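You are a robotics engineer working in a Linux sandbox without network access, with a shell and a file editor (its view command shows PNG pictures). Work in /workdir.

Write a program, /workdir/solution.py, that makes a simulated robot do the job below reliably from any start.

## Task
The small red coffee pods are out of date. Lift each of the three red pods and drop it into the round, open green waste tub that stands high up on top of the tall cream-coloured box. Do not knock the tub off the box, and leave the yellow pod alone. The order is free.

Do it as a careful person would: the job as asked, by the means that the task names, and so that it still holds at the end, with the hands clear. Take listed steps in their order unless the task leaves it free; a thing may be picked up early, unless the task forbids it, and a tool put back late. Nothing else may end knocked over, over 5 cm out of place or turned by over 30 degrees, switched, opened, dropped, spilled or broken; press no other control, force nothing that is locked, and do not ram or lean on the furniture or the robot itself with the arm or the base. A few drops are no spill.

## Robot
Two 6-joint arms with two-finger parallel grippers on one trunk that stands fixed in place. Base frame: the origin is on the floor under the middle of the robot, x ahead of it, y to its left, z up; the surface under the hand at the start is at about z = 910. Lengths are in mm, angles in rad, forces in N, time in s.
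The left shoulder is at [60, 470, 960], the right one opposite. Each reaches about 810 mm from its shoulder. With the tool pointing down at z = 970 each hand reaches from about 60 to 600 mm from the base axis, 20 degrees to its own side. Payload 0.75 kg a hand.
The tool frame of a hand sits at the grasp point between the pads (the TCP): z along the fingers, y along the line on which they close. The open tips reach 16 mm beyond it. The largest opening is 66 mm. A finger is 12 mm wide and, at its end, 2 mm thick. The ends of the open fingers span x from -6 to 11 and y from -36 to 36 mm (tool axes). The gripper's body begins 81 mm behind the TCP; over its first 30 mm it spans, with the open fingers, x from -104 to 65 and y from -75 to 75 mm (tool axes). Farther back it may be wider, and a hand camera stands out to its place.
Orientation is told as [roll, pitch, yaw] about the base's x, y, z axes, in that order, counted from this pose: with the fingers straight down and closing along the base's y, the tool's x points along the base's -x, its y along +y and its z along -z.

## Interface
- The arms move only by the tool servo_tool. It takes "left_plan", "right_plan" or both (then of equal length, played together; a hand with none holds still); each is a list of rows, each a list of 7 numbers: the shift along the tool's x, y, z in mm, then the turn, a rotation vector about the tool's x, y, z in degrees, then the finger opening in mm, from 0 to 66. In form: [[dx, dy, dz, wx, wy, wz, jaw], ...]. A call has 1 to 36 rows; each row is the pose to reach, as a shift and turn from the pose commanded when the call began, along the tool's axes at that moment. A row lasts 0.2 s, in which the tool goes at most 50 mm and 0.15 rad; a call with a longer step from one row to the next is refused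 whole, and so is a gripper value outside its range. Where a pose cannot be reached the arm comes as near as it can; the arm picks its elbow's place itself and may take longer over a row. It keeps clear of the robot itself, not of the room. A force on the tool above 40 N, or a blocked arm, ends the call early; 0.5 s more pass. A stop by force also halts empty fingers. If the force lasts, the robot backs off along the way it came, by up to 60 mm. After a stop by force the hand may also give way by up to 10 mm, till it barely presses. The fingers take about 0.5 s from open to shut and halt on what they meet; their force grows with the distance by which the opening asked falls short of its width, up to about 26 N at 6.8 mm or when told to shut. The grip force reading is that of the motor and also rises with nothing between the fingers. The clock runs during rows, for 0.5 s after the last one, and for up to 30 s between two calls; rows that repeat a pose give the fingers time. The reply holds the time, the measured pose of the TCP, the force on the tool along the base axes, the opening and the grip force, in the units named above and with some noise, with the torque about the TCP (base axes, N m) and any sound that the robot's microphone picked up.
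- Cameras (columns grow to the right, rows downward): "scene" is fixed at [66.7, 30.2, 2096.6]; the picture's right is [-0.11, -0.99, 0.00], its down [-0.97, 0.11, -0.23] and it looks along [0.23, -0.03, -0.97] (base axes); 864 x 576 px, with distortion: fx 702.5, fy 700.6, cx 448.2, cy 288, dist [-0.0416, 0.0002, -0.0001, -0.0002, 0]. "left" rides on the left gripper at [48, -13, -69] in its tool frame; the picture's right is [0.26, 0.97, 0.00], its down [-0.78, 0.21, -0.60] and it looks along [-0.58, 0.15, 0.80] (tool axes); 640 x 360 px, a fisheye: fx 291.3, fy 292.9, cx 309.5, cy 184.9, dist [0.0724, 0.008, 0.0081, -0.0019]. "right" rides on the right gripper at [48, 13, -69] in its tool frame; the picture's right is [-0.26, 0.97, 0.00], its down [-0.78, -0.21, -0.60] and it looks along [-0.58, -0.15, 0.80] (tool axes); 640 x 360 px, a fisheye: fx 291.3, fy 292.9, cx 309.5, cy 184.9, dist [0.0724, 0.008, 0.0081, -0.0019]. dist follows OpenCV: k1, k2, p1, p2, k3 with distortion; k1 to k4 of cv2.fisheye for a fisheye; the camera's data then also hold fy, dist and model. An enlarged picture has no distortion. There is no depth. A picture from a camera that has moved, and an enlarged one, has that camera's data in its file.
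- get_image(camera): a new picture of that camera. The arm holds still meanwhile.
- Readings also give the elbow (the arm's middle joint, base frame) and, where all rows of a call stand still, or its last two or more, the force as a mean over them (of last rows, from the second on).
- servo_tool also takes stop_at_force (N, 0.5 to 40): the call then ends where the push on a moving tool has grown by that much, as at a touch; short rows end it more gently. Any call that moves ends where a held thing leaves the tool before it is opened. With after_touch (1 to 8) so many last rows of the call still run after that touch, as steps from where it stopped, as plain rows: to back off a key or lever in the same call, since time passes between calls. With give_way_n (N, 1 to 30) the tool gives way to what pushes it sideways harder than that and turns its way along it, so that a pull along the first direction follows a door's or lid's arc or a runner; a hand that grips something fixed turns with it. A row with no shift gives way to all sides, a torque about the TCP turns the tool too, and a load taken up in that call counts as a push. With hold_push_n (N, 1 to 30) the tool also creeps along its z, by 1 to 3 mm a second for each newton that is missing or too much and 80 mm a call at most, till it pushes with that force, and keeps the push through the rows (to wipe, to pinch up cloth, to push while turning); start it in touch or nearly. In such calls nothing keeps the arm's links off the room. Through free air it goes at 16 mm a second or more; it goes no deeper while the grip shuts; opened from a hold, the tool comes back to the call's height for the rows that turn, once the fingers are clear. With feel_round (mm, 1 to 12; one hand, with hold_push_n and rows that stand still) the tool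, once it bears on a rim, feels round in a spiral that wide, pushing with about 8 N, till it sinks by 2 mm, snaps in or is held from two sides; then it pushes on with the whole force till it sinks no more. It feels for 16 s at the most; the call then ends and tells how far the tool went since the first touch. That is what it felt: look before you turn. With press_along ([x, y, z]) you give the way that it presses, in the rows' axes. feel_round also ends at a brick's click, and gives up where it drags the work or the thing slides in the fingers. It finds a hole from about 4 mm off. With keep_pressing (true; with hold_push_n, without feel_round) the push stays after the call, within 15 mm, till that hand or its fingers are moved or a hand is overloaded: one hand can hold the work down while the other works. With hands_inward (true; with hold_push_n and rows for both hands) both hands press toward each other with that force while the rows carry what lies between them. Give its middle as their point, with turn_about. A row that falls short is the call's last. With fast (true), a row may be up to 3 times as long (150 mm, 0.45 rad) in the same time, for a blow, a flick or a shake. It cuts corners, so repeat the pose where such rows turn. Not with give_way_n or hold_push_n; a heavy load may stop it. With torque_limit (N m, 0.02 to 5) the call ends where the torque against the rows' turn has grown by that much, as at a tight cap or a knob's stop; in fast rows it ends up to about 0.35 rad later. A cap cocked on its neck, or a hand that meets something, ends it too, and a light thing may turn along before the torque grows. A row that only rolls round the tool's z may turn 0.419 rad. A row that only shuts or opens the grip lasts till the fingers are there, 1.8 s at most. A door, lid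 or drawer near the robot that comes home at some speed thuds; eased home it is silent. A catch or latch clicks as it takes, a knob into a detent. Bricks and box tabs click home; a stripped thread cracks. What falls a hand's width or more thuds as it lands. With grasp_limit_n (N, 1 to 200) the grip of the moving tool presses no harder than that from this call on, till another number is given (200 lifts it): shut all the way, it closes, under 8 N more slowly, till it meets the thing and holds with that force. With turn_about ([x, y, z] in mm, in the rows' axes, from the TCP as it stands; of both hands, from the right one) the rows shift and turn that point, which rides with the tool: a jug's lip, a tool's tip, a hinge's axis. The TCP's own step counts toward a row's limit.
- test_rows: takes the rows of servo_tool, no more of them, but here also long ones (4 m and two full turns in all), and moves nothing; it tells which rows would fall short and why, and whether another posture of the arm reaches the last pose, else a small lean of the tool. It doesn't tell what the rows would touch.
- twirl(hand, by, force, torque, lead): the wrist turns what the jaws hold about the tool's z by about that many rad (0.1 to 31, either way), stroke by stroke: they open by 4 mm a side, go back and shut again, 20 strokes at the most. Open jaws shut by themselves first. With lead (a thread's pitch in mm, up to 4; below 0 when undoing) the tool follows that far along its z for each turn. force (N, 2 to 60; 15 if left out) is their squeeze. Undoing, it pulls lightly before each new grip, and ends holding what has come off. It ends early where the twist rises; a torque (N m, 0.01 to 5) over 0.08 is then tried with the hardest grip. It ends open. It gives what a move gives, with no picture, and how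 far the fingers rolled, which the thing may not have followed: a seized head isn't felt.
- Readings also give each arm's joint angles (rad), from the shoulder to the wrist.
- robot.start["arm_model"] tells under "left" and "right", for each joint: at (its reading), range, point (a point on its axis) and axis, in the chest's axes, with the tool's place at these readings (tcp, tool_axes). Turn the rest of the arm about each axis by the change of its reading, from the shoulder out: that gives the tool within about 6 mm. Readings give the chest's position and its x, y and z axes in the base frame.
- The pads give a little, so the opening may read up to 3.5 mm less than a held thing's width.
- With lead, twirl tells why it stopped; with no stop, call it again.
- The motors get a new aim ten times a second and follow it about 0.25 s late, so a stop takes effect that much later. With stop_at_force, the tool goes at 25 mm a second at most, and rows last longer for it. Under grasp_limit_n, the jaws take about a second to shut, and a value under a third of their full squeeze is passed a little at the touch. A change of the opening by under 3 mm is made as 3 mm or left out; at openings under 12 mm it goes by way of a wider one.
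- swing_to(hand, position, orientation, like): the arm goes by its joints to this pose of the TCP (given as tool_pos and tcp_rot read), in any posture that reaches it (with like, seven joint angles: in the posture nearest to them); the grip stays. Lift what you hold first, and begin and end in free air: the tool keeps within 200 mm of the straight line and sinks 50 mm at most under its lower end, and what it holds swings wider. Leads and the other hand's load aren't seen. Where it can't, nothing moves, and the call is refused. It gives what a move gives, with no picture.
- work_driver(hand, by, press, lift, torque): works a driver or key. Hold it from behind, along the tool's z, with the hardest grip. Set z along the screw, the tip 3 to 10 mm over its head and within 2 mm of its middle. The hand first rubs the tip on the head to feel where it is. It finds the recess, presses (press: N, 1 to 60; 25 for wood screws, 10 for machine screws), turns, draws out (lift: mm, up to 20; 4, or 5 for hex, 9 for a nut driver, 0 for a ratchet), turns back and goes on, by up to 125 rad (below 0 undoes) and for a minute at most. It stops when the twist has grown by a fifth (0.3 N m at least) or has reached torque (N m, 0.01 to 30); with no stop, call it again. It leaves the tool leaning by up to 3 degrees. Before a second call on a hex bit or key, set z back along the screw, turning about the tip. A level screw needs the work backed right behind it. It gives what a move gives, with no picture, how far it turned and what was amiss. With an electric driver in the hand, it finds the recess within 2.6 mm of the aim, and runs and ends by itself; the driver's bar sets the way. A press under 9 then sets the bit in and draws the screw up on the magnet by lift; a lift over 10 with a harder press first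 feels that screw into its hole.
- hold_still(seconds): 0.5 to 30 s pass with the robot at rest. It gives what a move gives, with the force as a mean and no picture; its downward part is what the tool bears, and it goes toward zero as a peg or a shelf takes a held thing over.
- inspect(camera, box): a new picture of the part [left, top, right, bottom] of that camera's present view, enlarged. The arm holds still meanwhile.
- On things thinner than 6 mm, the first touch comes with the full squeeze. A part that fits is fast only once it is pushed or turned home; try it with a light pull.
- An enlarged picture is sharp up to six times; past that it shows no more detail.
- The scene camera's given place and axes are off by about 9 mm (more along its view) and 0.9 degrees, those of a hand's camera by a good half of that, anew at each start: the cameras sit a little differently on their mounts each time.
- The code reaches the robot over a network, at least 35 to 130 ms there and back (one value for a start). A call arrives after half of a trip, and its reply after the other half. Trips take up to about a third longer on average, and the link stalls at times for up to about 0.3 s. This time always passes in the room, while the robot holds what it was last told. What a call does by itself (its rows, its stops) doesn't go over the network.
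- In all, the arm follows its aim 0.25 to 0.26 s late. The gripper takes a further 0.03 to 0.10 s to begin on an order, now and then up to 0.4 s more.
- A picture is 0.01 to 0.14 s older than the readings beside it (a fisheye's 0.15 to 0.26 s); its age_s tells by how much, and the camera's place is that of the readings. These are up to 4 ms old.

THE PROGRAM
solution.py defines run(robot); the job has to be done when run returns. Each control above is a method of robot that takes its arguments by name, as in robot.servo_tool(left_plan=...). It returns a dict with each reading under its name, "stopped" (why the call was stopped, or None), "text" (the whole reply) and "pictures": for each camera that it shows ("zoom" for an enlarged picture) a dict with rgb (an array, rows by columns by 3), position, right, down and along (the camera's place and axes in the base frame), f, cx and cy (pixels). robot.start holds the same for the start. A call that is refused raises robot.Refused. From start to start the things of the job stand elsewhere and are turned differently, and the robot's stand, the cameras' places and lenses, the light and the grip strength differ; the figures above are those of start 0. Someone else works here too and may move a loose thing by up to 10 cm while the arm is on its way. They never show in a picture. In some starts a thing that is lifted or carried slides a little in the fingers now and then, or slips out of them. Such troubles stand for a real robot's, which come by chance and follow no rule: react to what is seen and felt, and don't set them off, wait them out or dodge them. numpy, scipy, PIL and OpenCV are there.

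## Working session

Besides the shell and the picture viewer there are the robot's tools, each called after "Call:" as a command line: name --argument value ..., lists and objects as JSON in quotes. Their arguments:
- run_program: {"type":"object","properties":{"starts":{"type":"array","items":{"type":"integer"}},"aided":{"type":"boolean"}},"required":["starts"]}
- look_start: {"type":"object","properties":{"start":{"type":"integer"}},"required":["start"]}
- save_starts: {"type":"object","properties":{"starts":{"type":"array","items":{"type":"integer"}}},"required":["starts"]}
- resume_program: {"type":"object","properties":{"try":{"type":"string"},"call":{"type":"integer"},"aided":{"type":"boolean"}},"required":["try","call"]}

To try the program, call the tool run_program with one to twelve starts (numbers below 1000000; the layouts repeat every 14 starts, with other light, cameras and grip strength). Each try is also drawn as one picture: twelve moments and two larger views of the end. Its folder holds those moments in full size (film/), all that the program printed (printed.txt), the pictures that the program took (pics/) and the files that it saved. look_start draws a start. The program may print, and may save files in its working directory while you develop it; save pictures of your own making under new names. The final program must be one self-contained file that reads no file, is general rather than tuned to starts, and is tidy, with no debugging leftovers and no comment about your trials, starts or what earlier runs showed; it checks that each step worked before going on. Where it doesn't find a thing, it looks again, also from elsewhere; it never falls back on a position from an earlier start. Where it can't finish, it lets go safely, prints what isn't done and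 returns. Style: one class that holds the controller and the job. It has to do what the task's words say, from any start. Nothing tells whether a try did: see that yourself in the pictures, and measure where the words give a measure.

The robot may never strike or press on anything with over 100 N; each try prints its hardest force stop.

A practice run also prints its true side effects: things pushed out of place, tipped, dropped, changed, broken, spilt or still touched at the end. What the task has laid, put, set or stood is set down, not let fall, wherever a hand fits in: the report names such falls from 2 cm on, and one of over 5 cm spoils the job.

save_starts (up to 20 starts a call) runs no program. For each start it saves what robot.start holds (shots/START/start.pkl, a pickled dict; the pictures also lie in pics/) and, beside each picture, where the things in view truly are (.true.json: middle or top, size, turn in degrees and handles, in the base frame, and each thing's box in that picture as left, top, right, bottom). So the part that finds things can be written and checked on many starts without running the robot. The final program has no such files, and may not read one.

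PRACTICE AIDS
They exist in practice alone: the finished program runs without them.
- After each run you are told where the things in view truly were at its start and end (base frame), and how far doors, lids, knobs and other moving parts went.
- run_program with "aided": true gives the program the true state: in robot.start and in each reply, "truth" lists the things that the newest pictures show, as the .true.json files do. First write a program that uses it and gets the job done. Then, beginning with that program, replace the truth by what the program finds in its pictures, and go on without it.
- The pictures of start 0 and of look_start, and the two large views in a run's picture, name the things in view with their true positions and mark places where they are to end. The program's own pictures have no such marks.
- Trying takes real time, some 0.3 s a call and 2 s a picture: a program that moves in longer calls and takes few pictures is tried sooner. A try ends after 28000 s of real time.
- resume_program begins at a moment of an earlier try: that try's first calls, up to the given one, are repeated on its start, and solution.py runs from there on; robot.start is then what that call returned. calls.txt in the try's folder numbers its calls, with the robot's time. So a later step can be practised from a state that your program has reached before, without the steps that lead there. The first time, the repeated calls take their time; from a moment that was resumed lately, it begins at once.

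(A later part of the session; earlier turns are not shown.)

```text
   t 108.8 l to [369.7  65.2 963.9] err [-0.8  3.5 -2.6] [ 0.8 -0.1 -0.2] F [-9.6, 9.6, 0.3] w 56.0 gaps [74.2 31.8 40.4] q3 1.72
     fit 0.96 [367.5  25.8 918. ] [-1.   1.  57.3]
  pod [367.5  25.8 922.5] dev [-2.1  1.3  2.9] lean [-1.5 -1.9  1.3] eye [ 41.3 -12.1 -63.8] 0.55
   t 111.0 l to [367.5  38.2 938.4] err [-0.   0.9 -0.5] [0.1 0.1 0.4] F [-9.6, 10.5, 1.5] w 56.0 gaps [46.8  7.9 17. ] q3 1.68
     fit 0.92 [366.7  26.3 918.2] [-1.2 -0.1 57.3]
  pod [366.7  26.3 922.7] dev [-0.9  0.4  0.2] lean [-1.5 -1.9  1.3] eye [ 41.3 -12.1 -63.8] 0.55
   t 112.8 l to [366.7  28.1 928. ] err [-0.6 -0.5 -0.4] [ 0.4  0.2 -0.4] F [-9.0, 10.4, 2.4] w 56.0 gaps [34.4  6.4  6.7] q3 1.65
   jaw 0.0 27.8 7.4
   t 118.0 l to [367.1  25.1 989. ] err [  0.1   0.8 -20.9] [1.6 1.2 0.5] F [-1.1, 1.0, -8.2] w 27.8 gaps [29.3 62.6 39.5] q3 1.56
   t 122.3 l to [ 347.2   12.7 1211.1] err [  0.   -1.8 -10.4] [1.4 0.4 0.1] F [-5.2, 9.2, -10.4] w 27.8 gaps [ 43.6 272.9 136.9] q3 1.18
  rim [ 8.5 -0.5  7.5] [-2.1 -3. ] 0.29 shift [-32.6  10.2  -6.8]
   t 126.2 l to [ 419.1  -61.7 1196.2] err [-2.3  0.5  4.7] [-0.4 -0.3 -0.2] F [-14.5, 19.4, -13.7] w 27.8 gaps [ 22.7 257.1  86.2] q3 0.82
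   t 127.6 l to [ 419.1  -61.7 1196.2] err [ 1.9 -0.5  0.5] [ 0.  -0.3  0.2] F [-14.2, 19.2, -14.5] w 27.8 gaps [ 18.4 252.   83.6] q3 0.81
   jaw 56.0 55.7 0.1
   t 132.9 l to [ 347.2   12.7 1226.1] err [  5.2  -5.8 -10.5] [0.2 0.4 0.3] F [10.2, -16.8, 11.3] w 55.7 gaps [ 55.3 281.4 126.5] q3 1.10
   t 138.4 l to [ 300.6  470.4 1158.2] err [ 4.2  1.2 -2.3] [-0.1  0.4 -0.1] F [10.8, -1.4, 7.3] w 55.7 gaps [423.3 439.5  59.2] q3 1.56
Pod 3 is in the tub.
SURVEY [ 432.  -74. 1155.] [435. -77.   3.] [] shift [-24.1   9.7   0.6] red 2488
Done: the three red pods are in the tub.

start 25: the program ran to its end; ended at 168 s after 71 calls; force stops 0; side effects: pod decaf is still touched; picture: runs/007_start25/film.png
truly, at the start (base frame, mm): coffee pod middle [319.0, -72.0, 923.0], turned 34.0 degrees; food scraps tub middle [450.0, -10.0, 1120.0], turned 180.0 degrees; coffee pod middle [430.0, 117.0, 923.0], turned -78.0 degrees; coffee pod middle [327.0, -5.0, 923.0], turned 65.0 degrees; salad spinner crank middle [471.0, -440.0, 1061.0], turned to -0.0 degrees (shut 0.0, open 360.0); salad spinner lid middle [480.0, -439.0, 1045.0], turned to -0.0 degrees (shut 0.0, open 100.0); salad spinner basket middle [480.0, -440.0, 957.0], turned to 0.0 degrees (shut 0.0, open 360.0); salad spinner middle [480.0, -440.0, 973.0], turned -180.0 degrees; lettuce leaf middle [453.0, -207.0, 911.0], its own corners [[503.0, -172.0, 911.0], [468.0, -147.0, 911.0], [389.0, -224.0, 911.0], [459.0, -271.0, 912.0]], 100% lying open
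truly, at the end (base frame, mm): coffee pod middle [149.0, 71.0, 846.0], turned 100.0 degrees; food scraps tub middle [450.0, -11.0, 1120.0], turned 180.0 degrees; coffee pod middle [453.0, -23.0, 1103.0], turned 135.0 degrees; coffee pod middle [431.0, 0.0, 1103.0], turned 48.0 degrees; salad spinner crank middle [471.0, -440.0, 1061.0], turned to -0.0 degrees (shut 0.0, open 360.0); salad spinner lid middle [480.0, -439.0, 1045.0], turned to -0.0 degrees (shut 0.0, open 100.0); salad spinner basket middle [480.0, -440.0, 957.0], turned to 0.0 degrees (shut 0.0, open 360.0); salad spinner middle [480.0, -440.0, 973.0], turned -180.0 degrees; lettuce leaf middle [453.0, -207.0, 911.0], its own corners [[503.0, -172.0, 911.0], [468.0, -147.0, 911.0], [389.0, -224.0, 911.0], [459.0, -271.0, 912.0]], 100% lying open
truly, parts that move: salad spinner crank turns from 0 (shut) to 360 (open) degrees: -0 at the start, -0 to -0 on the way, -0 at the end; salad spinner lid turns from 0 (shut) to 100 (open) degrees: -0 at the start, -0 to -0 on the way, -0 at the end; salad spinner basket turns from 0 (shut) to 360 (open) degrees: 0 at the start, 0 to 0 on the way, 0 at the end; fourth yellow food tub lid turns from 0 (shut) to 115 (open) degrees: -0 at the start, -0 to -0 on the way, -0 at the end
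 0.1 -0.2  0.6] F [-11.3, 17.2, -7.9] w 55.8 gaps [ 82.3 123.3  88.2] q3 1.01
     fit 0.72 [126.6  57.2 865.1] [47.3  0.6 32.3]
     fit 0.03 [ 339.2  100.6 1082.6] [ 0.   0.  57.3]
     fit 0.27 [143.5  60.8 885.2] [ 39.1   5.6 -41.5]
     fit 0.20 [153.   64.1 896.6] [ 25.1  40.4 -32. ]
     fit 0.25 [173.8  64.1 918.1] [  0.   55.9 -12.5]
     fit 0.90 [119.   60.2 862.6] [-48.1  31.   -3. ]
     fit 0.90 [119.   60.2 862.6] [-48.2  30.8  -3.2]
     fit 0.82 [120.5  54.7 861.5] [-25.9 -50.8  -5.6]
     fit 0.28 [152.9  63.8 895.5] [ -1.1 -57.2   3.2]
     fit 0.33 [157.5  63.9 904.5] [ 30.5 -41.6 -24.9]
Looking again: the pod is not where it was
   t 139.6 l to [ 300.4  469.9 1157.7] err [ 1.8 -1.6 -6.1] [-1.4  0.5 -0.2] F [11.2, 0.5, 7.8] w 55.8 gaps [387.5 407.   56.3] q3 1.56
SURVEY [ 456.  -18. 1155.] [456. -18.   0.] [(array([173.2,  82. ]), False)] shift [ 6.   1.8 -1.5] red 1288
PICK left [173.2  82.  926.5] heading 38 tilt 30
   t 145.9 l to [ 119.5   37.9 1060.5] err [ 0.1 -1.6 -1.1] [ 0.1  0.  -0. ] F [0.3, 22.0, -8.7] w 55.8 gaps [245.8 122.7  35.8] q3 0.99
Looking again: the hand camera shows no red pod at the expected place
   t 152.0 l to [ 300.4  469.9 1157.7] err [ 3.5 -0.6 -5.5] [-0.8  0.3  0.2] F [11.9, -1.1, 7.0] w 55.8 gaps [387.3 408.6  57.3] q3 1.56
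SURVEY [ 456.  -18. 1155.] [456. -18.   0.] [(array([173.1,  81.9]), False)] shift [ 6.   1.8 -1.5] red 1272
PICK left [173.1  81.9 926.5] heading -120 tilt 30
   t 159.7 l to [ 216.8  149.  1060.5] err [ 0.9 -1.3  3.5] [-0.4 -0.6  0.4] F [2.3, -0.9, 6.1] w 55.8 gaps [162.8 125.5 109.7] q3 1.77
     fit 0.52 [139.1  47.4 868.1] [ -6.  -38.5  42. ]
     fit 0.78 [124.2  20.3 838. ] [17.2  4.  54.5]
     fit 0.25 [147.9  58.9 883.9] [ 54.9  -1.6 -16.2]
     fit 0.48 [137.2  44.2 860.3] [ 41.9  25.1 -30. ]
     fit 0.93 [135.1  42.5 859.1] [-41.7  39.2   2.8]
     fit 0.18 [164.   82.5 918.6] [-39.4  38.8 -15.2]
     fit 0.92 [135.3  42.5 859.3] [-48.9  26.2 -14.5]
     fit 0.83 [120.5  14.1 829.4] [-15.8 -53.6 -12.6]
     fit 0.85 [120.4  13.9 829.1] [-15.8 -53.6 -12.9]
     fit 0.30 [148.3  65.3 888.6] [ 49.5 -28.7  -3.9]
Looking again: the pod is not where it was
   t 167.4 l to [ 300.4  469.9 1157.7] err [ 1.3 -2.2 -9.5] [-1.3  1.1 -0.5] F [2.5, -1.1, -5.8] w 55.8 gaps [386.  404.8  52.9] q3 1.57
SURVEY [ 456.  -18. 1155.] [456. -18.   0.] [(array([173.3,  81.9]), False)] shift [ 6.   1.8 -1.5] red 1288
Not done: 2 of 3 red pods were seen to land in the tub and 1 are seen outside it.

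start 26: the program ran to its end; ended at 149 s after 69 calls; force stops 0; side effects: none; picture: runs/007_start26/film.png
truly, at the start (base frame, mm): coffee pod middle [396.0, -29.0, 923.0], turned -18.0 degrees; food scraps tub middle [500.0, -10.0, 1120.0], turned 180.0 degrees; coffee pod middle [505.0, 130.0, 923.0], turned 137.0 degrees; coffee pod middle [439.0, 147.0, 923.0], turned 173.0 degrees; salad spinner crank middle [521.0, -440.0, 1061.0], turned to -0.0 degrees (shut 0.0, open 360.0); salad spinner lid middle [530.0, -439.0, 1045.0], turned to -0.0 degrees (shut 0.0, open 100.0); salad spinner basket middle [530.0, -440.0, 957.0], turned to 0.0 degrees (shut 0.0, open 360.0); salad spinner middle [530.0, -440.0, 973.0], turned -180.0 degrees; lettuce leaf middle [503.0, -207.0, 911.0], its own corners [[553.0, -172.0, 911.0], [518.0, -147.0, 911.0], [439.0, -224.0, 911.0], [509.0, -271.0, 912.0]], 100% lying open
truly, at the end (base frame, mm): coffee pod middle [478.0, 0.0, 1102.0], turned 32.0 degrees; food scraps tub middle [501.0, -11.0, 1120.0], turned -180.0 degrees; coffee pod middle [513.0, -29.0, 1102.0], turned 131.0 degrees; coffee pod middle [512.0, 6.0, 1102.0], turned 167.0 degrees; salad spinner crank middle [521.0, -440.0, 1061.0], turned to -0.0 degrees (shut 0.0, open 360.0); salad spinner lid middle [530.0, -439.0, 1045.0], turned to -0.0 degrees (shut 0.0, open 100.0); salad spinner basket middle [530.0, -440.0, 957.0], turned to 0.0 degrees (shut 0.0, open 360.0); salad spinner middle [530.0, -440.0, 973.0], turned -180.0 degrees; lettuce leaf middle [503.0, -207.0, 911.0], its own corners [[553.0, -172.0, 911.0], [518.0, -147.0, 911.0], [439.0, -224.0, 911.0], [509.0, -271.0, 912.0]], 100% lying open
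truly, parts that move: salad spinner crank turns from 0 (shut) to 360 (open) degrees: -0 at the start, -0 to -0 on the way, -0 at the end; salad spinner lid turns from 0 (shut) to 100 (open) degrees: -0 at the start, -0 to -0 on the way, -0 at the end; salad spinner basket turns from 0 (shut) to 360 (open) degrees: 0 at the start, 0 to 0 on the way, 0 at the end; fourth yellow food tub lid turns from 0 (shut) to 115 (open) degrees: -0 at the start, -0 to -0 on the way, -0 at the end
red one
   t 101.4 l to [ 363.9  -46.3 1029.3] err [  1.9   0.2 -19.2] [ 2.   0.1 -0.2] F [-0.5, 5.4, -8.9] w 55.7 gaps [ 59.2 136.8  12.2] q3 0.78
   t 108.2 l to [ 300.4  470.5 1157.6] err [ 3.9  4.5 -2.7] [-1.2  0.1 -0.1] F [12.2, -0.6, 9.6] w 55.7 gaps [417.3 454.6  53.5] q3 1.62
SURVEY [ 496.   -2. 1155.] [496.  -2.   0.] [(array([377.6, -18.6]), True)] shift [  2.3 -28.3   4.8] red 2056
PICK right [377.6 -18.6 926.5] heading -22 tilt 45
   t 114.4 r to [ 280.3   -5.6 1042.6] err [ 0.4 -1.8 -5.8] [-1.2  0.4 -0.3] F [-3.5, -26.3, -6.1] w 55.9 gaps [133.8 116.   38.2] q3 0.87
     fit 0.95 [391.7 -36.6 930.3] [-3.  -0.6 57.2]
  pod [386.  -37.8 929.5] dev [ 6.   9.1 -1.8] lean [ 1.2  2.5 -1.3] eye [ 43.1  10.8 -70. ] 0.69
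   t 117.6 r to [350.8 -17.5 973.7] err [-2.4  0.9  0.3] [-0.4 -0.   0.1] F [0.8, 4.8, 6.0] w 55.9 gaps [69.4 33.3 39.8] q3 0.91
     fit 0.96 [385.3 -32.3 927. ] [ 0.5  1.4 57.3]
  pod [385.3 -32.3 931.5] dev [-0.7  5.5  2.1] lean [ 1.2  2.5 -1.3] eye [ 43.1  10.8 -70. ] 0.69
   t 119.9 r to [374.6 -26.1 947.4] err [ 1.7 -0.6 -1. ] [-0.4 -0.   0.1] F [1.5, 5.5, 4.0] w 55.9 gaps [41.5  5.3 15.6] q3 0.98
     fit 0.95 [385.9 -30.4 927.5] [-0.   2.2 57.3]
  pod [385.9 -30.4 932.1] dev [0.6 1.8 0.5] lean [ 1.2  2.5 -1.3] eye [ 43.1  10.8 -70. ] 0.69
   t 121.8 r to [384.4 -29.6 937.4] err [-0.5  0.2  0.4] [ 0.2 -0.1 -0.2] F [1.7, 5.8, 5.5] w 55.9 gaps [33.8  3.8  7. ] q3 1.00
   jaw 0.0 31.7 8.3
   t 127.2 r to [383.9 -30.3 994.9] err [  0.2   1.2 -23.8] [-2.1  1.1  0.2] F [-0.8, -3.3, -7.8] w 31.7 gaps [ 33.9 135.   32.6] q3 0.88
   t 133.1 r to [ 441.2  -88.9 1220.9] err [  4.5   6.2 -17.3] [-1.6  1.3 -0.2] F [13.3, 15.0, 11.7] w 31.7 gaps [ 34.7 199.6 128.7] q3 1.23
  rim [  1.1   7.7 -17.7] [-3.3  3.3] 0.41 shift [  8.4 -19.2   3. ]
   t 136.8 r to [ 490.7  -15.4 1185.2] err [-4.6 -7.6  9.7] [ 0.5 -0.5  0.1] F [-14.2, -16.7, -11.3] w 31.4 gaps [ 30.7 232.1 114.4] q3 0.93
   t 138.4 r to [ 490.7  -15.4 1185.2] err [0.8 1.1 1.1] [ 0.2 -0.5  0.1] F [-16.0, -17.4, -11.6] w 31.4 gaps [ 22.  227.2 108. ] q3 0.90
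   jaw 56.0 55.4 0.1
   t 144.0 r to [ 441.2  -88.9 1235.9] err [ 4.1  8.2 -8.7] [-0.4  0.4  0.3] F [14.0, 13.5, 11.0] w 55.4 gaps [ 78.8 223.1 145.2] q3 1.15
   t 149.0 r to [ 300.7 -470.3 1158.1] err [ 4.2  0.8 -2.1] [0.1 0.3 0.2] F [11.8, 1.0, 8.1] w 55.4 gaps [377.5 127.7  74.7] q3 1.60
Pod 3 is in the tub.
SURVEY [ 496.   -2. 1155.] [496.  -2.  -3.] [] shift [  9.5 -11.5 -14.8] red 2308
Done: the three red pods are in the tub.
```

```bash
cd /workdir && ls && ls runs | tail -30 && cat dev/main.py
```

```text
dev
pics
runs
shots
solution.py
start0
002_start0
003_start0
003_start3
006_start4
007_start14
007_start15
007_start16
007_start17
007_start19
007_start20
007_start21
007_start22
007_start23
007_start24
007_start25
007_start26
"""Drop the three red coffee pods into the green tub on top of the tall box.

The scene camera maps the counter, the hand camera guides the fingers onto each
pod and over the tub, and every move is planned against a model of the arm and
of the things on the counter. Lengths are in mm and angles in rad.
"""
import cv2
import numpy as np
from scipy.optimize import least_squares
from scipy.spatial.transform import Rotation

HANDS = ("left", "right")
UP = np.array([0.0, 0.0, 1.0])
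POD_COUNT = 3
MAX_ROUNDS = 24
MAX_TRIES_PER_SPOT = 4

# Sizes of the things.
TABLE_Z = 910.0
BOX_HALF = np.array([60.0, 40.0])
BOX_TOP = TABLE_Z + 175
RIM_Z = BOX_TOP + 70
TUB_R, TUB_FOOT_R, TUB_WALL = 50.0, 45.0, 3.0
POD_R, POD_H = 18.0, 27.0
POD_PROFILE = ((18.4, -12.0), (18.4, -10.75), (12.2, 9.2), (6.2, 14.9))  # radius, height

# The grip.
OPEN = 56.0
GRIP_FORCE = 10.0
GRIP_POINT = np.array([2.5, 0.0, 5.0])  # where a held pod sits, in tool axes
GRIP_HEIGHT = 16.5  # of that point over the counter
STANDOFFS = (150.0, 55.0, 15.0)  # where the hand stops to look on its way to a pod
LIFT = 60.0
FINGER_SECTIONS = (  # z, least x, greatest x, thickness
    (16, -3, 9, 2), (10, -6, 11, 5), (4, -8, 12, 7), (-4, -12, 14, 11),
    (-12, -16, 16, 15), (-22, -21, 19, 19), (-34, -28, 22, 24),
    (-46, -32, 32, 29), (-58, -32, 34, 32), (-72, -26, 26, 32))

# The pictures.
FINGERTIP_VIEW = [190, 10, 430, 220]
CELL = 2.0
PLAN = np.moveaxis(np.mgrid[100:900:CELL, -600:600:CELL], 0, -1)


class PodClearer:
    """Controller and job. A step that fails raises RuntimeError and is tried anew."""

    def __init__(self, robot):
        self.robot, self.state = robot, robot.start
        self.lean = {hand: np.eye(3) for hand in HANDS}  # true tool axes in the read ones
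        self.home = {hand: self.pose(hand) for hand in HANDS}
        self.aim = dict(self.home)  # the commanded poses, which the soft joints trail
        self.jaw = dict.fromkeys(HANDS, OPEN)
        self.arm = {hand: self.read_arm(hand) for hand in HANDS}
        self.eye = {hand: (robot.start["pictures"][hand]["position"] - p) @ R
                    for hand, (p, R) in self.home.items()}  # camera place in tool axes
        self.eye_score = dict.fromkeys(HANDS, 0.3)
        self.practised = set()  # the hands whose lean has been measured

        self.tub = self.box = self.contents = None
        self.pods = []  # (place, whether it was seen whole) of the red pods on the counter
        self.things = np.empty((0, 4))  # upright cylinders: x, y, radius, top
        self.shift = np.zeros(3)  # from the map to the arm's readings
        self.shift_doubt = 25.0
        self.pending_match = None
        self.tried = []
        self.picked_at = None
        self.binned = 0

    # ------------------------------------------------------------------ the job

    def work(self):
        """Clear the red pods one by one, looking afresh after each pod or setback."""
        for _ in range(MAX_ROUNDS):
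            try:
                self.park()
                if not self.survey():
                    break
                hand = self.loaded_hand()
                if hand is None:
                    choice = self.choose() or self.search()
                    if choice is None:
                        break
                    hand = choice[0]
                    self.pick(*choice)
                self.deliver(hand)
            except (RuntimeError, self.robot.Refused) as setback:
                print(f"Looking again: {setback}")
        self.finish()

    def finish(self):
        """Leave the hands empty and clear, and tell how the job stands."""
        for step in (self.put_back, self.park):
            try:
                step()
            except (RuntimeError, self.robot.Refused) as setback:
                print(f"Could not withdraw: {setback}")
        if self.tub is None:
            print("Not done: the green tub is not to be seen on its box.")
        if self.binned >= POD_COUNT and not self.pods:
            print("Done: the three red pods are in the tub.")
        else:
            print(f"Not done: {self.binned} of {POD_COUNT} red pods were seen to land in "
                  f"the tub and {len(self.pods)} are seen outside it.")

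    def survey(self):
        """Map the tub, the box, the pods and the clutter; False if the tub isn't found."""
        for picture in self.overviews():
            self.tub = self.find_tub(picture, 0.5)
            if self.tub is not None:
                break
        else:
            return False
        self.box = self.find_box(picture)
        self.pods, yellow, clutter = self.find_things(picture)
        self.things = np.reshape([[*place[:2], POD_R, TABLE_Z + POD_H]
                                  for place, _ in self.pods + yellow] + clutter, (-1, 4))

        if self.pending_match and self.still_there(self.pending_match[0], self.pods):
            self.register(*self.pending_match)
        self.pending_match = None

        contents = self.tub_contents(picture)
        if self.picked_at is not None and self.loaded_hand() is None:
            self.picked_at = None
            if self.gained_pod(self.contents, contents):
                self.binned += 1
                print(f"Pod {self.binned} is in the tub.")
        self.contents = contents
        return True

    def overviews(self):
        """Pictures of the whole counter: from the scene camera, then from raised hands."""
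        yield self.scene_picture()
        for hand in HANDS:
            place = self.home[hand][0] * [0.8, 0.6, 0] + (RIM_Z + 170) * UP
            self.travel(hand, place, self.attitude(-np.sign(place[1]) * 0.9, 0.7))
            pictures = [self.scene_picture(), self.hand_picture(hand)]
            self.park()
            yield from pictures

    def choose(self):
        """The easiest (hand, place, seen whole, attitude) among the mapped pods, or None."""
        best_cost, best = np.inf, None
        for place, whole in self.pods:
            if len(self.headings_tried(place)) >= MAX_TRIES_PER_SPOT:
                continue
            for hand in HANDS:
                cost, R = self.plan_grasp(hand, place + self.shift, UP, STANDOFFS[0])
                across = (place - self.tub)[1] * self.home[hand][0][1] < 0
                cost += 30 * (not whole) + 15 * (across + (hand not in self.practised))
                if cost < best_cost:
                    best_cost, best = cost, (hand, place, whole, R)
        return best

    def search(self):
        """Look round the box with the hand cameras if a pod is unaccounted for."""
        if self.binned + len(self.pods) >= POD_COUNT:
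            return None
        places = (self.tub * [1, 1, 0] + (TABLE_Z + GRIP_HEIGHT) * UP
                  + 115 * self.circle(4) @ self.turn("z", self.box[2]).T)
        eye = self.robot.start["pictures"]["scene"]["position"]
        for place in sorted(places, key=lambda place: -np.linalg.norm(place - eye)):
            plans = {hand: self.plan_grasp(hand, place + self.shift, UP, 230) for hand in HANDS}
            hand = min(HANDS, key=lambda hand: plans[hand][0])
            R = plans[hand][1]
            if R is None:
                continue
            self.travel(hand, *self.grip_pose(place + self.shift, R, 230))
            picture = self.hand_picture(hand)
            picture["position"] = picture["position"] - self.shift
            self.park()
            self.pods = [(found, False) for found, _ in self.find_things(picture)[0]]
            choice = self.choose()
            if choice:
                return choice
        return None

    def pick(self, hand, place, whole, R):
        """Close in on the pod mapped at place, grip it and lift it."""
        self.tried.append((place, np.arctan2(R[1, 2], R[0, 2])))
        self.travel(hand, *self.grip_pose(place + self.shift, R, STANDOFFS[0]))
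        pod, axis = self.sight_pod(hand, place + self.shift, UP, 25 + self.shift_doubt, True)
        self.confirm_map(place, whole, pod)

        R = self.plan_grasp(hand, pod, axis, STANDOFFS[1])[1]
        if R is None:
            raise RuntimeError("there is no room to grip the pod")
        self.travel(hand, *self.grip_pose(pod, R, STANDOFFS[1]), pace=20)
        pod, axis = self.sight_pod(hand, pod, axis, 15)
        self.move(hand, self.grip_pose(pod, R, STANDOFFS[2]))
        pod, axis = self.sight_pod(hand, pod, axis, 8)
        self.move(hand, self.grip_pose(pod, R))
        self.settle(hand, *self.grip_pose(pod, R), 2.0, 5.0)

        self.set_jaw(hand, 0.0)
        if self.loaded_hand() != hand:
            raise RuntimeError("the fingers missed the pod")
        self.picked_at = self.pose(hand)
        self.things = self.things_beside(pod)
        self.move(hand, (self.picked_at[0] + LIFT * UP, R))

    def confirm_map(self, place, whole, pod):
        """Check that nothing has been moved, and tie the map to the pod that the hand sees."""
        picture = self.scene_picture()
        tub = self.find_tub(picture, 0.6)
        red, yellow, _ = self.find_things(picture)
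        strays = [found for found, seen_whole in red + yellow if seen_whole
                  and np.all(np.linalg.norm(self.things[:, :2] - found[:2], axis=1) > 10)]
        if whole and strays or tub is not None and np.linalg.norm(tub - self.tub) > 8:
            raise RuntimeError("something has been moved")
        if not whole:
            return
        if np.linalg.norm(pod - place - self.shift) > 10 and not self.still_there(place, red):
            self.pending_match = (place, pod)
            self.tried.pop()
            raise RuntimeError("the hand camera and the map disagree about the pod")
        self.register(place, pod)

    def register(self, place, pod):
        self.shift, self.shift_doubt = pod - place, 0.0

    @staticmethod
    def still_there(place, pods):
        return any(whole and np.linalg.norm(found - place) < 4 for found, whole in pods)

    def deliver(self, hand):
        """Carry the held pod to the tub, let it drop in and draw back."""
        self.check_held(hand)
        ahead = (self.tub - self.arm[hand]["shoulder"]) * [1, 1, 0]
        ahead /= np.linalg.norm(ahead)
        lookout = self.plan_over_tub(hand, [self.tub + self.shift - 90 * ahead + 58 * UP], 0)
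        self.travel(hand, *lookout)
        self.sight_tub(hand)

        offsets = np.vstack([np.zeros(3), 13 * self.circle(8)])
        heights = np.arange(24, 56, 4)
        spots = self.tub + self.shift + offsets[:, None] + heights[:, None] * UP
        costs = self.crowding(offsets)[:, None] + 0.4 * heights
        drop = self.plan_over_tub(hand, spots.reshape(-1, 3), costs.ravel())
        entry = self.grip_pose(self.tub + self.shift - 28 * ahead + 56 * UP, drop[1])
        self.move(hand, entry, drop)
        self.settle(hand, *drop, 5.0, 12.0)
        self.check_held(hand)
        self.set_jaw(hand, OPEN)
        self.move(hand, (entry[0] + 10 * UP, entry[1]), (lookout[0] + 15 * UP, lookout[1]))

    def put_back(self):
        """Stand a pod that could not be delivered where it was taken from."""
        hand = self.loaded_hand()
        if hand is not None:
            p, R = self.picked_at
            self.things = self.things_beside(p)
            self.travel(hand, p + LIFT * UP, R)
            self.move(hand, (p + 15 * UP, R))
            self.settle(hand, p + UP, R, 2.0, 15.0)
            self.set_jaw(hand, OPEN)

    def park(self):
        """Bring both hands home, clear of the work and out of the scene camera's view."""
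        for hand in HANDS:
            p, R = self.pose(hand)
            if np.linalg.norm(p - self.home[hand][0]) < 45:
                continue
            if self.loaded_hand() != hand:
                self.jaw[hand] = OPEN
            back = p + 45 * UP - 25 * R[:, 2]
            if self.clearance(hand, self.ik(hand, p, R)[0])[0] < 30 and self.ik(hand, back, R)[1][0]:
                self.move(hand, (back, R))
            self.travel(hand, *self.home[hand])

    def loaded_hand(self):
        """The hand whose fingers are shut on something of a pod's width, or None."""
        for hand in HANDS:
            if self.jaw[hand] == 0 and 15 < self.state[hand + "_grip_width"] < 40:
                return hand
        return None

    def check_held(self, hand):
        if self.loaded_hand() != hand:
            raise RuntimeError("the pod has slipped out of the fingers")

    # ----------------------------------------------------------------- planning

    def plan_grasp(self, hand, pod, axis, standoff):
        """Cost and attitude of the roomiest grasp, or (inf, None)."""
        heading, tilt = self.grid(np.radians(np.arange(-180, 180, 7.5)),
                                  np.radians(np.arange(20, 51, 5))).T
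        R = self.attitude(heading, tilt)
        stages = [self.grip_pose(pod, R, back)[0] for back in (standoff, 40, 0)]
        solutions = [self.ik(hand, p, R) for p in stages + [stages[-1] + LIFT * UP]]
        ok = np.all([reached for _, reached in solutions], axis=0)
        if not ok.any():
            return np.inf, None
        heading, tilt, R = heading[ok], tilt[ok], R[ok]
        q = np.array([joints[ok] for joints, _ in solutions])
        tower, things, _ = (gap.reshape(len(q), -1) for gap in
                            self.gaps(hand, q.reshape(-1, 6), self.things_beside(pod)))
        tower[0] -= self.shift_doubt
        tower, things, q = tower.min(0), things.min(0), q[2]

        cost = (np.maximum(35 - tower, 0) + 4 * np.maximum(15 - tower, 0)
                + np.maximum(20 - things, 0) + 5 * np.maximum(6 - things, 0)
                + 8 * np.abs(tilt - 0.55) + 4 * np.abs(q[:, 3])
                + 10 * np.maximum(0.7 - q[:, 4], 0) + 20 * np.maximum(0.9 - q[:, 2], 0))
        if axis[2] < 0.7:  # a pod on its side is gripped across or along its axis
            askew = heading - np.arctan2(axis[1], axis[0])
            cost += 25 * np.sin(2 * askew) ** 2 + 12 * np.sin(askew) ** 2
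        earlier = self.headings_tried(pod - self.shift)
        if standoff == STANDOFFS[1]:  # the hand is there already: spare it a needless turn
            cost += 6 * Rotation.from_matrix(R @ self.pose(hand)[1].T).magnitude()
            earlier = earlier[:-1]
        for before in earlier:
            cost += 5 + 12 * np.exp(12 * (np.cos(heading - before) - 1))
        cost[tower < 4] = np.inf
        return cost.min(), R[cost.argmin()] if np.isfinite(cost.min()) else None

    def headings_tried(self, place):
        return [heading for spot, heading in self.tried if np.linalg.norm(spot - place) < 20]

    def plan_over_tub(self, hand, spots, costs):
        """The best pose that holds the pod at one of the spots over or beside the tub."""
< truncated lines 346-622 >
...er.append([*(eye[:2] + nearer * (centre - eye[:2])),
                                nearer * (narrow + wide) / 4, TABLE_Z + rise])
        return (self.find_pods(self.is_red(view) & near, 0.2),
                self.find_pods(self.is_yellow(view) & near, 0.45), clutter)

    def find_pods(self, mask, least_fill):
        """(place, whether seen whole) of each pod-sized patch in a mask of the plan view."""
        pods, rest = [], mask.copy()
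        for _ in range(10):
            fill = self.coverage(rest, POD_R)
            best = np.unravel_index(fill.argmax(), fill.shape)
            if fill[best] < least_fill:
                break
            distance = np.linalg.norm(PLAN - PLAN[best], axis=-1)
            patch = distance < POD_R + 4
            around = mask[~patch & (distance < POD_R + 12)].mean()
            if around < 0.4:
                pods.append((np.r_[PLAN[patch & rest].mean(0), TABLE_Z + GRIP_HEIGHT],
                             fill[best] > 0.8 and around < 0.08))
            rest &= ~patch
        return pods

    def tub_contents(self, picture):
        """The colours seen through the tub's opening, over a disc halfway down in it."""
        cells = self.tub + self.disc_cells(TUB_R) - 45 * UP
        eye = picture["position"]
        crossing = eye + (cells - eye) * ((RIM_Z - eye[2]) / (cells[:, 2:] - eye[2]))
        through = np.linalg.norm(crossing - self.tub, axis=1) < TUB_R - TUB_WALL
        colours = self.sample(self.smooth(picture, 0.7), self.project(picture, cells)[None])[0]
        return colours * through[:, None]

    def gained_pod(self, before, after):
        """Whether red shows in the tub where there was none, or a clearly brighter red."""
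        new = self.is_red(after) & (~self.is_red(before) | (after[:, 0] > 1.4 * before[:, 0]))
        return new.sum() * CELL ** 2 > 0.1 * np.pi * POD_R ** 2

    # ------------------------------------------------- seeing with a hand camera

    def hand_picture(self, hand, close_up=False):
        """A picture from a hand camera, placed by the corrected pose of the hand."""
        if close_up:
            picture = self.robot.inspect(camera=hand, box=FINGERTIP_VIEW)["pictures"]["zoom"]
        else:
            picture = self.robot.get_image(camera=hand)["pictures"][hand]
        p, R = self.pose(hand)
        axes = {key: picture[key] @ R @ self.lean[hand].T for key in ("right", "down", "along")}
        if close_up:
            self.locate_eye(hand, dict(picture, position=self.eye[hand], **axes))
        return dict(picture, position=p + R @ self.eye[hand],
                    **{key: R @ axis for key, axis in axes.items()})

    def locate_eye(self, hand, picture):
        """Correct the camera's place on its mount by the dark outline of the fingertips."""
        half = self.state[hand + "_grip_width"] / 2
        edges = self.lines([[-15.5, half + 3.6, -20], [-2.5, half, 16], [7.5, half + 2.1, 16]],
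                           [[-2.5, half, 16], [7.5, half, 16], [14.3, half + 18.3, -20]])
        edges = np.vstack([edges, edges[:, ::-1] * [1, -1, 1]])

        def score(shifts, progress):
            width = 16 * 0.1 ** progress
            inner, outer = self.either_side(np.log(self.smooth(picture, width / 2) + 20),
                                            self.project(picture, edges - shifts[:, None, None]),
                                            width)
            return np.nan_to_num(np.tanh((outer - inner).mean(-1) / 0.7)).mean((1, 2))

        shift, quality = self.optimise(score, [4, 4, 6], 8, 1500)
        if quality > self.eye_score[hand]:
            self.eye[hand], self.eye_score[hand] = self.eye[hand] + shift, quality

    def sight_pod(self, hand, expected, axis, tolerance, first_look=False):
        """Where to grip the red pod near the expected place, and its axis, from its outline.

        At the first look, a pod that stands upright also shows how the hand truly leans.
        """
        picture = self.hand_picture(hand, close_up=True)
        red = self.is_red(self.smooth(picture, 1.0)).astype(np.uint8)
        eye, middle = picture["position"], expected - (GRIP_HEIGHT - 12) * UP
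        scale = np.linalg.norm(middle - eye) / picture["f"]  # mm a pixel
        pixel = self.project(picture, middle)
        outlines = [contour[:, 0] for contour in
                    cv2.findContours(red, cv2.RETR_EXTERNAL, cv2.CHAIN_APPROX_NONE)[0]
                    if cv2.contourArea(contour) * scale ** 2 > 250]
        outline = min(outlines, key=lambda line: np.linalg.norm(line - pixel, axis=1).mean(),
                      default=np.empty((0, 2)))
        outline = outline[np.linalg.norm(outline - pixel, axis=1) * scale < 26 + tolerance]
        if len(outline) < 60:
            raise RuntimeError("the hand camera shows no red pod at the expected place")

        rays = (np.c_[(outline - [picture["cx"], picture["cy"]]) / picture["f"],
                      np.ones(len(outline))] @ self.camera_axes(picture))[::len(outline) // 160 + 1]
        sight = rays.mean(0) / np.linalg.norm(rays.mean(0))
        on_sight = eye + sight * (middle[2] - eye[2]) / sight[2]
        guesses = [(on_sight, axis), (middle, axis)]
        if first_look:
            guesses += [(on_sight, 0.96 * side - 0.28 * UP) for side in self.circle(8)]
        best = (0, None, None)
        for guess in guesses:
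            match, centre, found = self.fit_pod(eye, rays, *guess)
            if found @ guess[1] < (0.985 if guess[1][2] > 0.7 else 0.8):
                match -= 0.25
            best = max(best, (match, centre, found), key=lambda fit: fit[0])
            if match > 0.9 and not guess[1][2] < 0.7 < axis[2]:
                break
        match, centre, axis = best
        if match < 0.55:
            raise RuntimeError("the red thing before the hand does not look like a pod")

        if first_look and match > 0.8 and axis[2] > 0.985:
            p, R = self.pose(hand)
            level = self.swing(axis, UP)
            self.lean[hand] = self.lean[hand] @ R.T @ level @ R
            self.practised.add(hand)
            centre, axis = p + level @ (centre - p), UP
        lowest = min(height * axis[2] - radius * np.hypot(*axis[:2]) * (abs(axis[2]) < 0.9)
                     for radius, height in POD_PROFILE)
        pod = centre + (lowest + GRIP_HEIGHT) * UP
        if np.linalg.norm(pod - expected) > tolerance:
            raise RuntimeError("the pod is not where it was")
        return pod, axis

    def fit_pod(self, eye, rays, centre, axis):
        """Fit the pod's shape to the rays along its outline: share matched, centre and axis."""
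        frame = self.swing(UP, (centre - eye) / np.linalg.norm(centre - eye))
        seen = rays @ frame
        seen = seen[:, :2] / seen[:, 2:]
        ring = self.circle(60)
        shape = np.vstack([radius * ring + height * UP for radius, height in POD_PROFILE])
        upright, extents = self.swing(UP, axis), seen @ ring[:, :2].T

        def axes(x):
            return upright @ Rotation.from_rotvec([*x[3:] / 60, 0]).as_matrix()

        def beyond(x):
            """How far each seen point lies outside the silhouette, in each direction."""
            points = (shape @ axes(x).T + centre + x[:3] - eye) @ frame
            support = ((points[:, :2] / points[:, 2:]) @ ring[:, :2].T).max(0)
            return (extents - support) * np.linalg.norm(centre + x[:3] - eye)

        x = np.zeros(5)
        for stiffness, slack in ((3.0, 2.0), (0.1, 0.4)):
            x = least_squares(lambda x: np.r_[beyond(x).max(1), stiffness * x[3:]], x,
                              loss="cauchy", f_scale=slack, max_nfev=25).x
        off = beyond(x)
        close = off[np.abs(off.max(1)) < 0.7]
        match = np.mean(close.max(0) > -0.7) if len(close) else 0.0
        return match - np.median(np.abs(off.max(1)).clip(0, 0.3)) / 3, centre + x[:3], axes(x)[:, 2]

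    def sight_tub(self, hand):
        """Check that a red pod is in the fingers and tie the map to the rim seen before them."""
        picture = self.hand_picture(hand)
        p, R = self.pose(hand)
        between = self.project(picture, p + (GRIP_POINT + self.disc_cells(14)) @ R.T)
        if self.is_red(self.sample(self.smooth(picture, 1.0), between[None])).mean() < 0.2:
            raise RuntimeError("no red pod shows between the fingers")

        centre = self.tub + self.shift
        view = picture["position"] - centre
        ring = self.circle(60) @ self.turn("z", np.arctan2(view[1], view[0])).T
        radius = np.where(ring @ view > TUB_R, TUB_R - TUB_WALL, TUB_R)  # near side: inner edge
        graze = np.arccos(min(1, (TUB_R + 4) / np.hypot(*view[:2])))
        sides = self.turn("z", np.array([graze, -graze])) @ ring[0]
        walls = self.lines(TUB_R * sides, TUB_FOOT_R * sides - (RIM_Z - BOX_TOP) * UP)
        edges = np.vstack([(radius[:, None] * ring).reshape(6, 10, 3), [walls[0, ::-1], walls[1]]])
        spread = np.array([10, 10, 8, 0.04, 0.04])

        def score(x, progress):
            width = 6 * 0.2 ** progress
            tilt = Rotation.from_rotvec(np.c_[x[:, 3:], np.zeros(len(x))]).as_matrix()
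            pixels = self.project(picture, self.placed(edges, tilt, centre + x[:, :3]))
            outer, inner = self.either_side(self.smooth(picture, width / 2), pixels, width)
            step = np.tanh(np.linalg.norm(np.log((inner + 20) / (outer + 20)), axis=-1) / 0.35)
            step = np.where(self.is_green(inner) & ~self.is_red(outer), np.nan_to_num(step), 0)
            return step.mean((1, 2)) - 0.004 * ((x / spread) ** 2).sum(1)

        x, quality = self.optimise(score, spread, 12, 2000)
        if quality < 0.15 or np.linalg.norm(x[:3]) > 30:
            raise RuntimeError("the hand camera does not show the tub at the expected place")
        self.shift = self.shift + x[:3]

    # ------------------------------------------------------------ picture helpers

    @staticmethod
    def camera_axes(picture):
        return np.array([picture["right"], picture["down"], picture["along"]])

    def project(self, picture, points):
        local = (points - picture["position"]) @ self.camera_axes(picture).T
        xy, depth, k = local[..., :2], local[..., 2:], picture.get("dist")
        if picture.get("model") == "fisheye":
            radius = np.linalg.norm(xy, axis=-1, keepdims=True) + 1e-9
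            angle = np.arctan2(radius, depth)
            xy = xy / radius * angle * np.polyval([*k[::-1], 1], angle ** 2)
        else:
            xy = xy / np.maximum(depth, 1)
            if k is not None:
                xy = xy * np.polyval([k[4], k[1], k[0], 1], (xy ** 2).sum(-1, keepdims=True))
        return xy * [picture["f"], picture.get("fy", picture["f"])] + [picture["cx"], picture["cy"]]

    def plan_view(self, picture, z):
        """The picture laid onto the level plane at height z."""
        plane = np.dstack([PLAN, np.full(PLAN.shape[:2], z)])
        return self.sample(self.smooth(picture, 0.7), self.project(picture, plane))

    def either_side(self, image, pixels, width):
        """The colours on the two sides of curves given as (trial, curve, point, 2) pixels."""
        tangent = np.gradient(pixels, axis=-2)
        normal = tangent[..., ::-1] * [width, -width]
        normal /= np.linalg.norm(tangent, axis=-1, keepdims=True) + 1e-9
        return [self.sample(image, (pixels + sign * normal).reshape(len(pixels), -1, 2))
                .reshape(*pixels.shape[:-1], 3) for sign in (-1, 1)]

    def coverage(self, mask, radius):
        """The share of a disc round each cell of the plan view that the mask covers."""
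        disc = np.linalg.norm(self.disc_cells(radius, flat=False), axis=-1) < radius
        return self.correlate(mask, disc / disc.sum())

    @staticmethod
    def correlate(image, kernel):
        return cv2.filter2D(image.astype(np.float32), -1, np.ascontiguousarray(kernel))

    @staticmethod
    def smooth(picture, sigma):
        return cv2.GaussianBlur(picture["rgb"].astype(np.float32), (0, 0), sigma)

    @staticmethod
    def sample(image, pixels):
        return cv2.remap(image, pixels.astype(np.float32), None, cv2.INTER_LINEAR,
                         borderValue=(np.nan,) * 3)

    @staticmethod
    def is_red(colours):
        r, g, b = np.moveaxis(colours, -1, 0)
        return r + b - 2 * g > 0.3 * (r + 20)

    @staticmethod
    def is_green(colours):
        r, g, b = np.moveaxis(colours, -1, 0)
        return (2 * g - r - b > 0.27 * (g + 20)) & (g > 0.9 * r)

    @staticmethod
    def is_yellow(colours):
        r, g, b = np.moveaxis(colours, -1, 0)
        return (g - b > 0.5 * (g + 20)) & (r > 1.05 * g) & (g > 0.55 * r)

    # ----------------------------------------------------------- geometry helpers

    @staticmethod
    def optimise(score, spread, rounds, size):
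        """The best vector near zero and its score, by breeding from the best random trials."""
        random = np.random.default_rng(0)
        trials = random.normal(size=(size, len(spread))) * spread
        trials[0] = 0
        for progress in np.linspace(0, 1, rounds):
            scores = score(trials, progress)
            best = trials[np.argsort(-scores)[:size // 15]]
            trials = best[np.arange(size) % len(best)]
            trials[len(best):] += random.multivariate_normal(
                np.zeros(len(spread)), 0.5 * np.cov(best.T), size - len(best))
        return best[0], scores.max()

    @staticmethod
    def turn(axis, angles):
        vectors = np.multiply.outer(angles, np.eye(3)["xyz".index(axis)])
        return Rotation.from_rotvec(vectors).as_matrix()

    @staticmethod
    def swing(a, b):
        """The shortest rotation that takes unit vector a to unit vector b."""
        cross = np.cross(a, b)
        sine = np.linalg.norm(cross)
        return Rotation.from_rotvec(cross * np.arctan2(sine, a @ b) / (sine + 1e-12)).as_matrix()

    @staticmethod
    def placed(curves, R, origins):
        """Copies of the curves, one for each rotation and origin."""
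        return curves @ R.swapaxes(1, 2)[:, None] + origins[:, None, None]

    @staticmethod
    def grid(*axes):
        return np.stack(np.meshgrid(*axes, indexing="ij"), -1).reshape(-1, len(axes))

    @staticmethod
    def lines(starts, ends):
        return np.linspace(starts, ends, 12, axis=1)[:, 1:-1]

    @staticmethod
    def circle(count):
        angles = np.linspace(0, 2 * np.pi, count, endpoint=False)
        return np.c_[np.cos(angles), np.sin(angles), np.zeros(count)]

    def disc_cells(self, radius, flat=True):
        """Level cells round the origin: a list of those within radius, or their whole square."""
        steps = CELL * np.arange(-(radius // CELL), radius // CELL + 1)
        cells = self.grid(steps, steps, [0.0])
        if flat:
            return cells[np.linalg.norm(cells, axis=1) < radius]
        return cells.reshape(len(steps), len(steps), 3)


def run(robot):
    PodClearer(robot).work()
```

```bash
cd /workdir && cat dev/dbg.py && cat dev/mont.py
```

```text
import time
np.set_printoptions(precision=1, suppress=True, linewidth=220)
def deg(R): return Rotation.from_matrix(R).as_rotvec(degrees=True)
class Dbg(PodClearer):
    def follow(s, hand, places, axes, pace):
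        try: super().follow(hand, places, axes, pace)
        finally:
            p, R = s.pose(hand); q = s.ik(hand, p, R)[0]
            print('   t', s.state['time_s'], hand[0], 'to', places[-1], 'err', p - places[-1], deg(R @ axes[-1].T), 'F', s.state[hand + '_wrist_force'], 'w', s.state[hand + '_grip_width'], 'gaps', np.array(s.gaps(hand, q, s.things)).ravel(), 'q3 %.2f' % q[0, 2])
    def set_jaw(s, hand, w):
        super().set_jaw(hand, w); print('   jaw', w, s.state[hand + '_grip_width'], s.state[hand + '_finger_force'])
    def fit_pod(s, *a):
        r = super().fit_pod(*a); print('     fit %.2f' % r[0], r[1], r[2] * 57.3); return r
    def sight_pod(s, hand, e, *a):
        r = super().sight_pod(hand, e, *a); print('  pod', r[0], 'dev', r[0] - e, 'lean', deg(s.lean[hand]), 'eye', s.eye[hand], '%.2f' % s.eye_score[hand]); return r
    def optimise(s, score, spread, *a):
        r = PodClearer.optimise(score, spread, *a)
        if len(spread) == 5: print('  rim', r[0][:3], r[0][3:] * 57.3, '%.2f' % r[1], 'shift', s.shift)
        return r
    def survey(s):
        r = super().survey(); print('SURVEY', s.tub, s.box * [1, 1, 57.3], [(p[:2], bool(w)) for p, w in s.pods], 'shift', s.shift, 'red', s.is_red(s.contents).sum() * 4); return r
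    def pick(s, hand, place, whole, R):
        print('PICK', hand, place, 'heading %.0f tilt %.0f' % (np.degrees(np.arctan2(R[1, 2], R[0, 2])), np.degrees(np.arccos(-R[2, 2])))); super().pick(hand, place, whole, R)
def run(robot):
    Dbg(robot).work()
import sys,cv2,numpy as np
out,cols,scale=sys.argv[1],int(sys.argv[2]),float(sys.argv[3])
ims=[cv2.imread(f) for f in sys.argv[4:]]
for im,f in zip(ims,sys.argv[4:]): cv2.putText(im,'/'.join(f.split('/')[-3:]).replace('/pics',''),(4,14),0,0.5,(255,0,255),1)
h=max(i.shape[0] for i in ims); w=max(i.shape[1] for i in ims)
ims=[cv2.copyMakeBorder(i,0,h-i.shape[0],0,w-i.shape[1],0) for i in ims]
while len(ims)%cols: ims.append(np.zeros((h,w,3),np.uint8))
m=np.vstack([np.hstack(ims[k:k+cols]) for k in range(0,len(ims),cols)])
cv2.imwrite(out,cv2.resize(m,None,fx=scale,fy=scale,interpolation=cv2.INTER_AREA))
```

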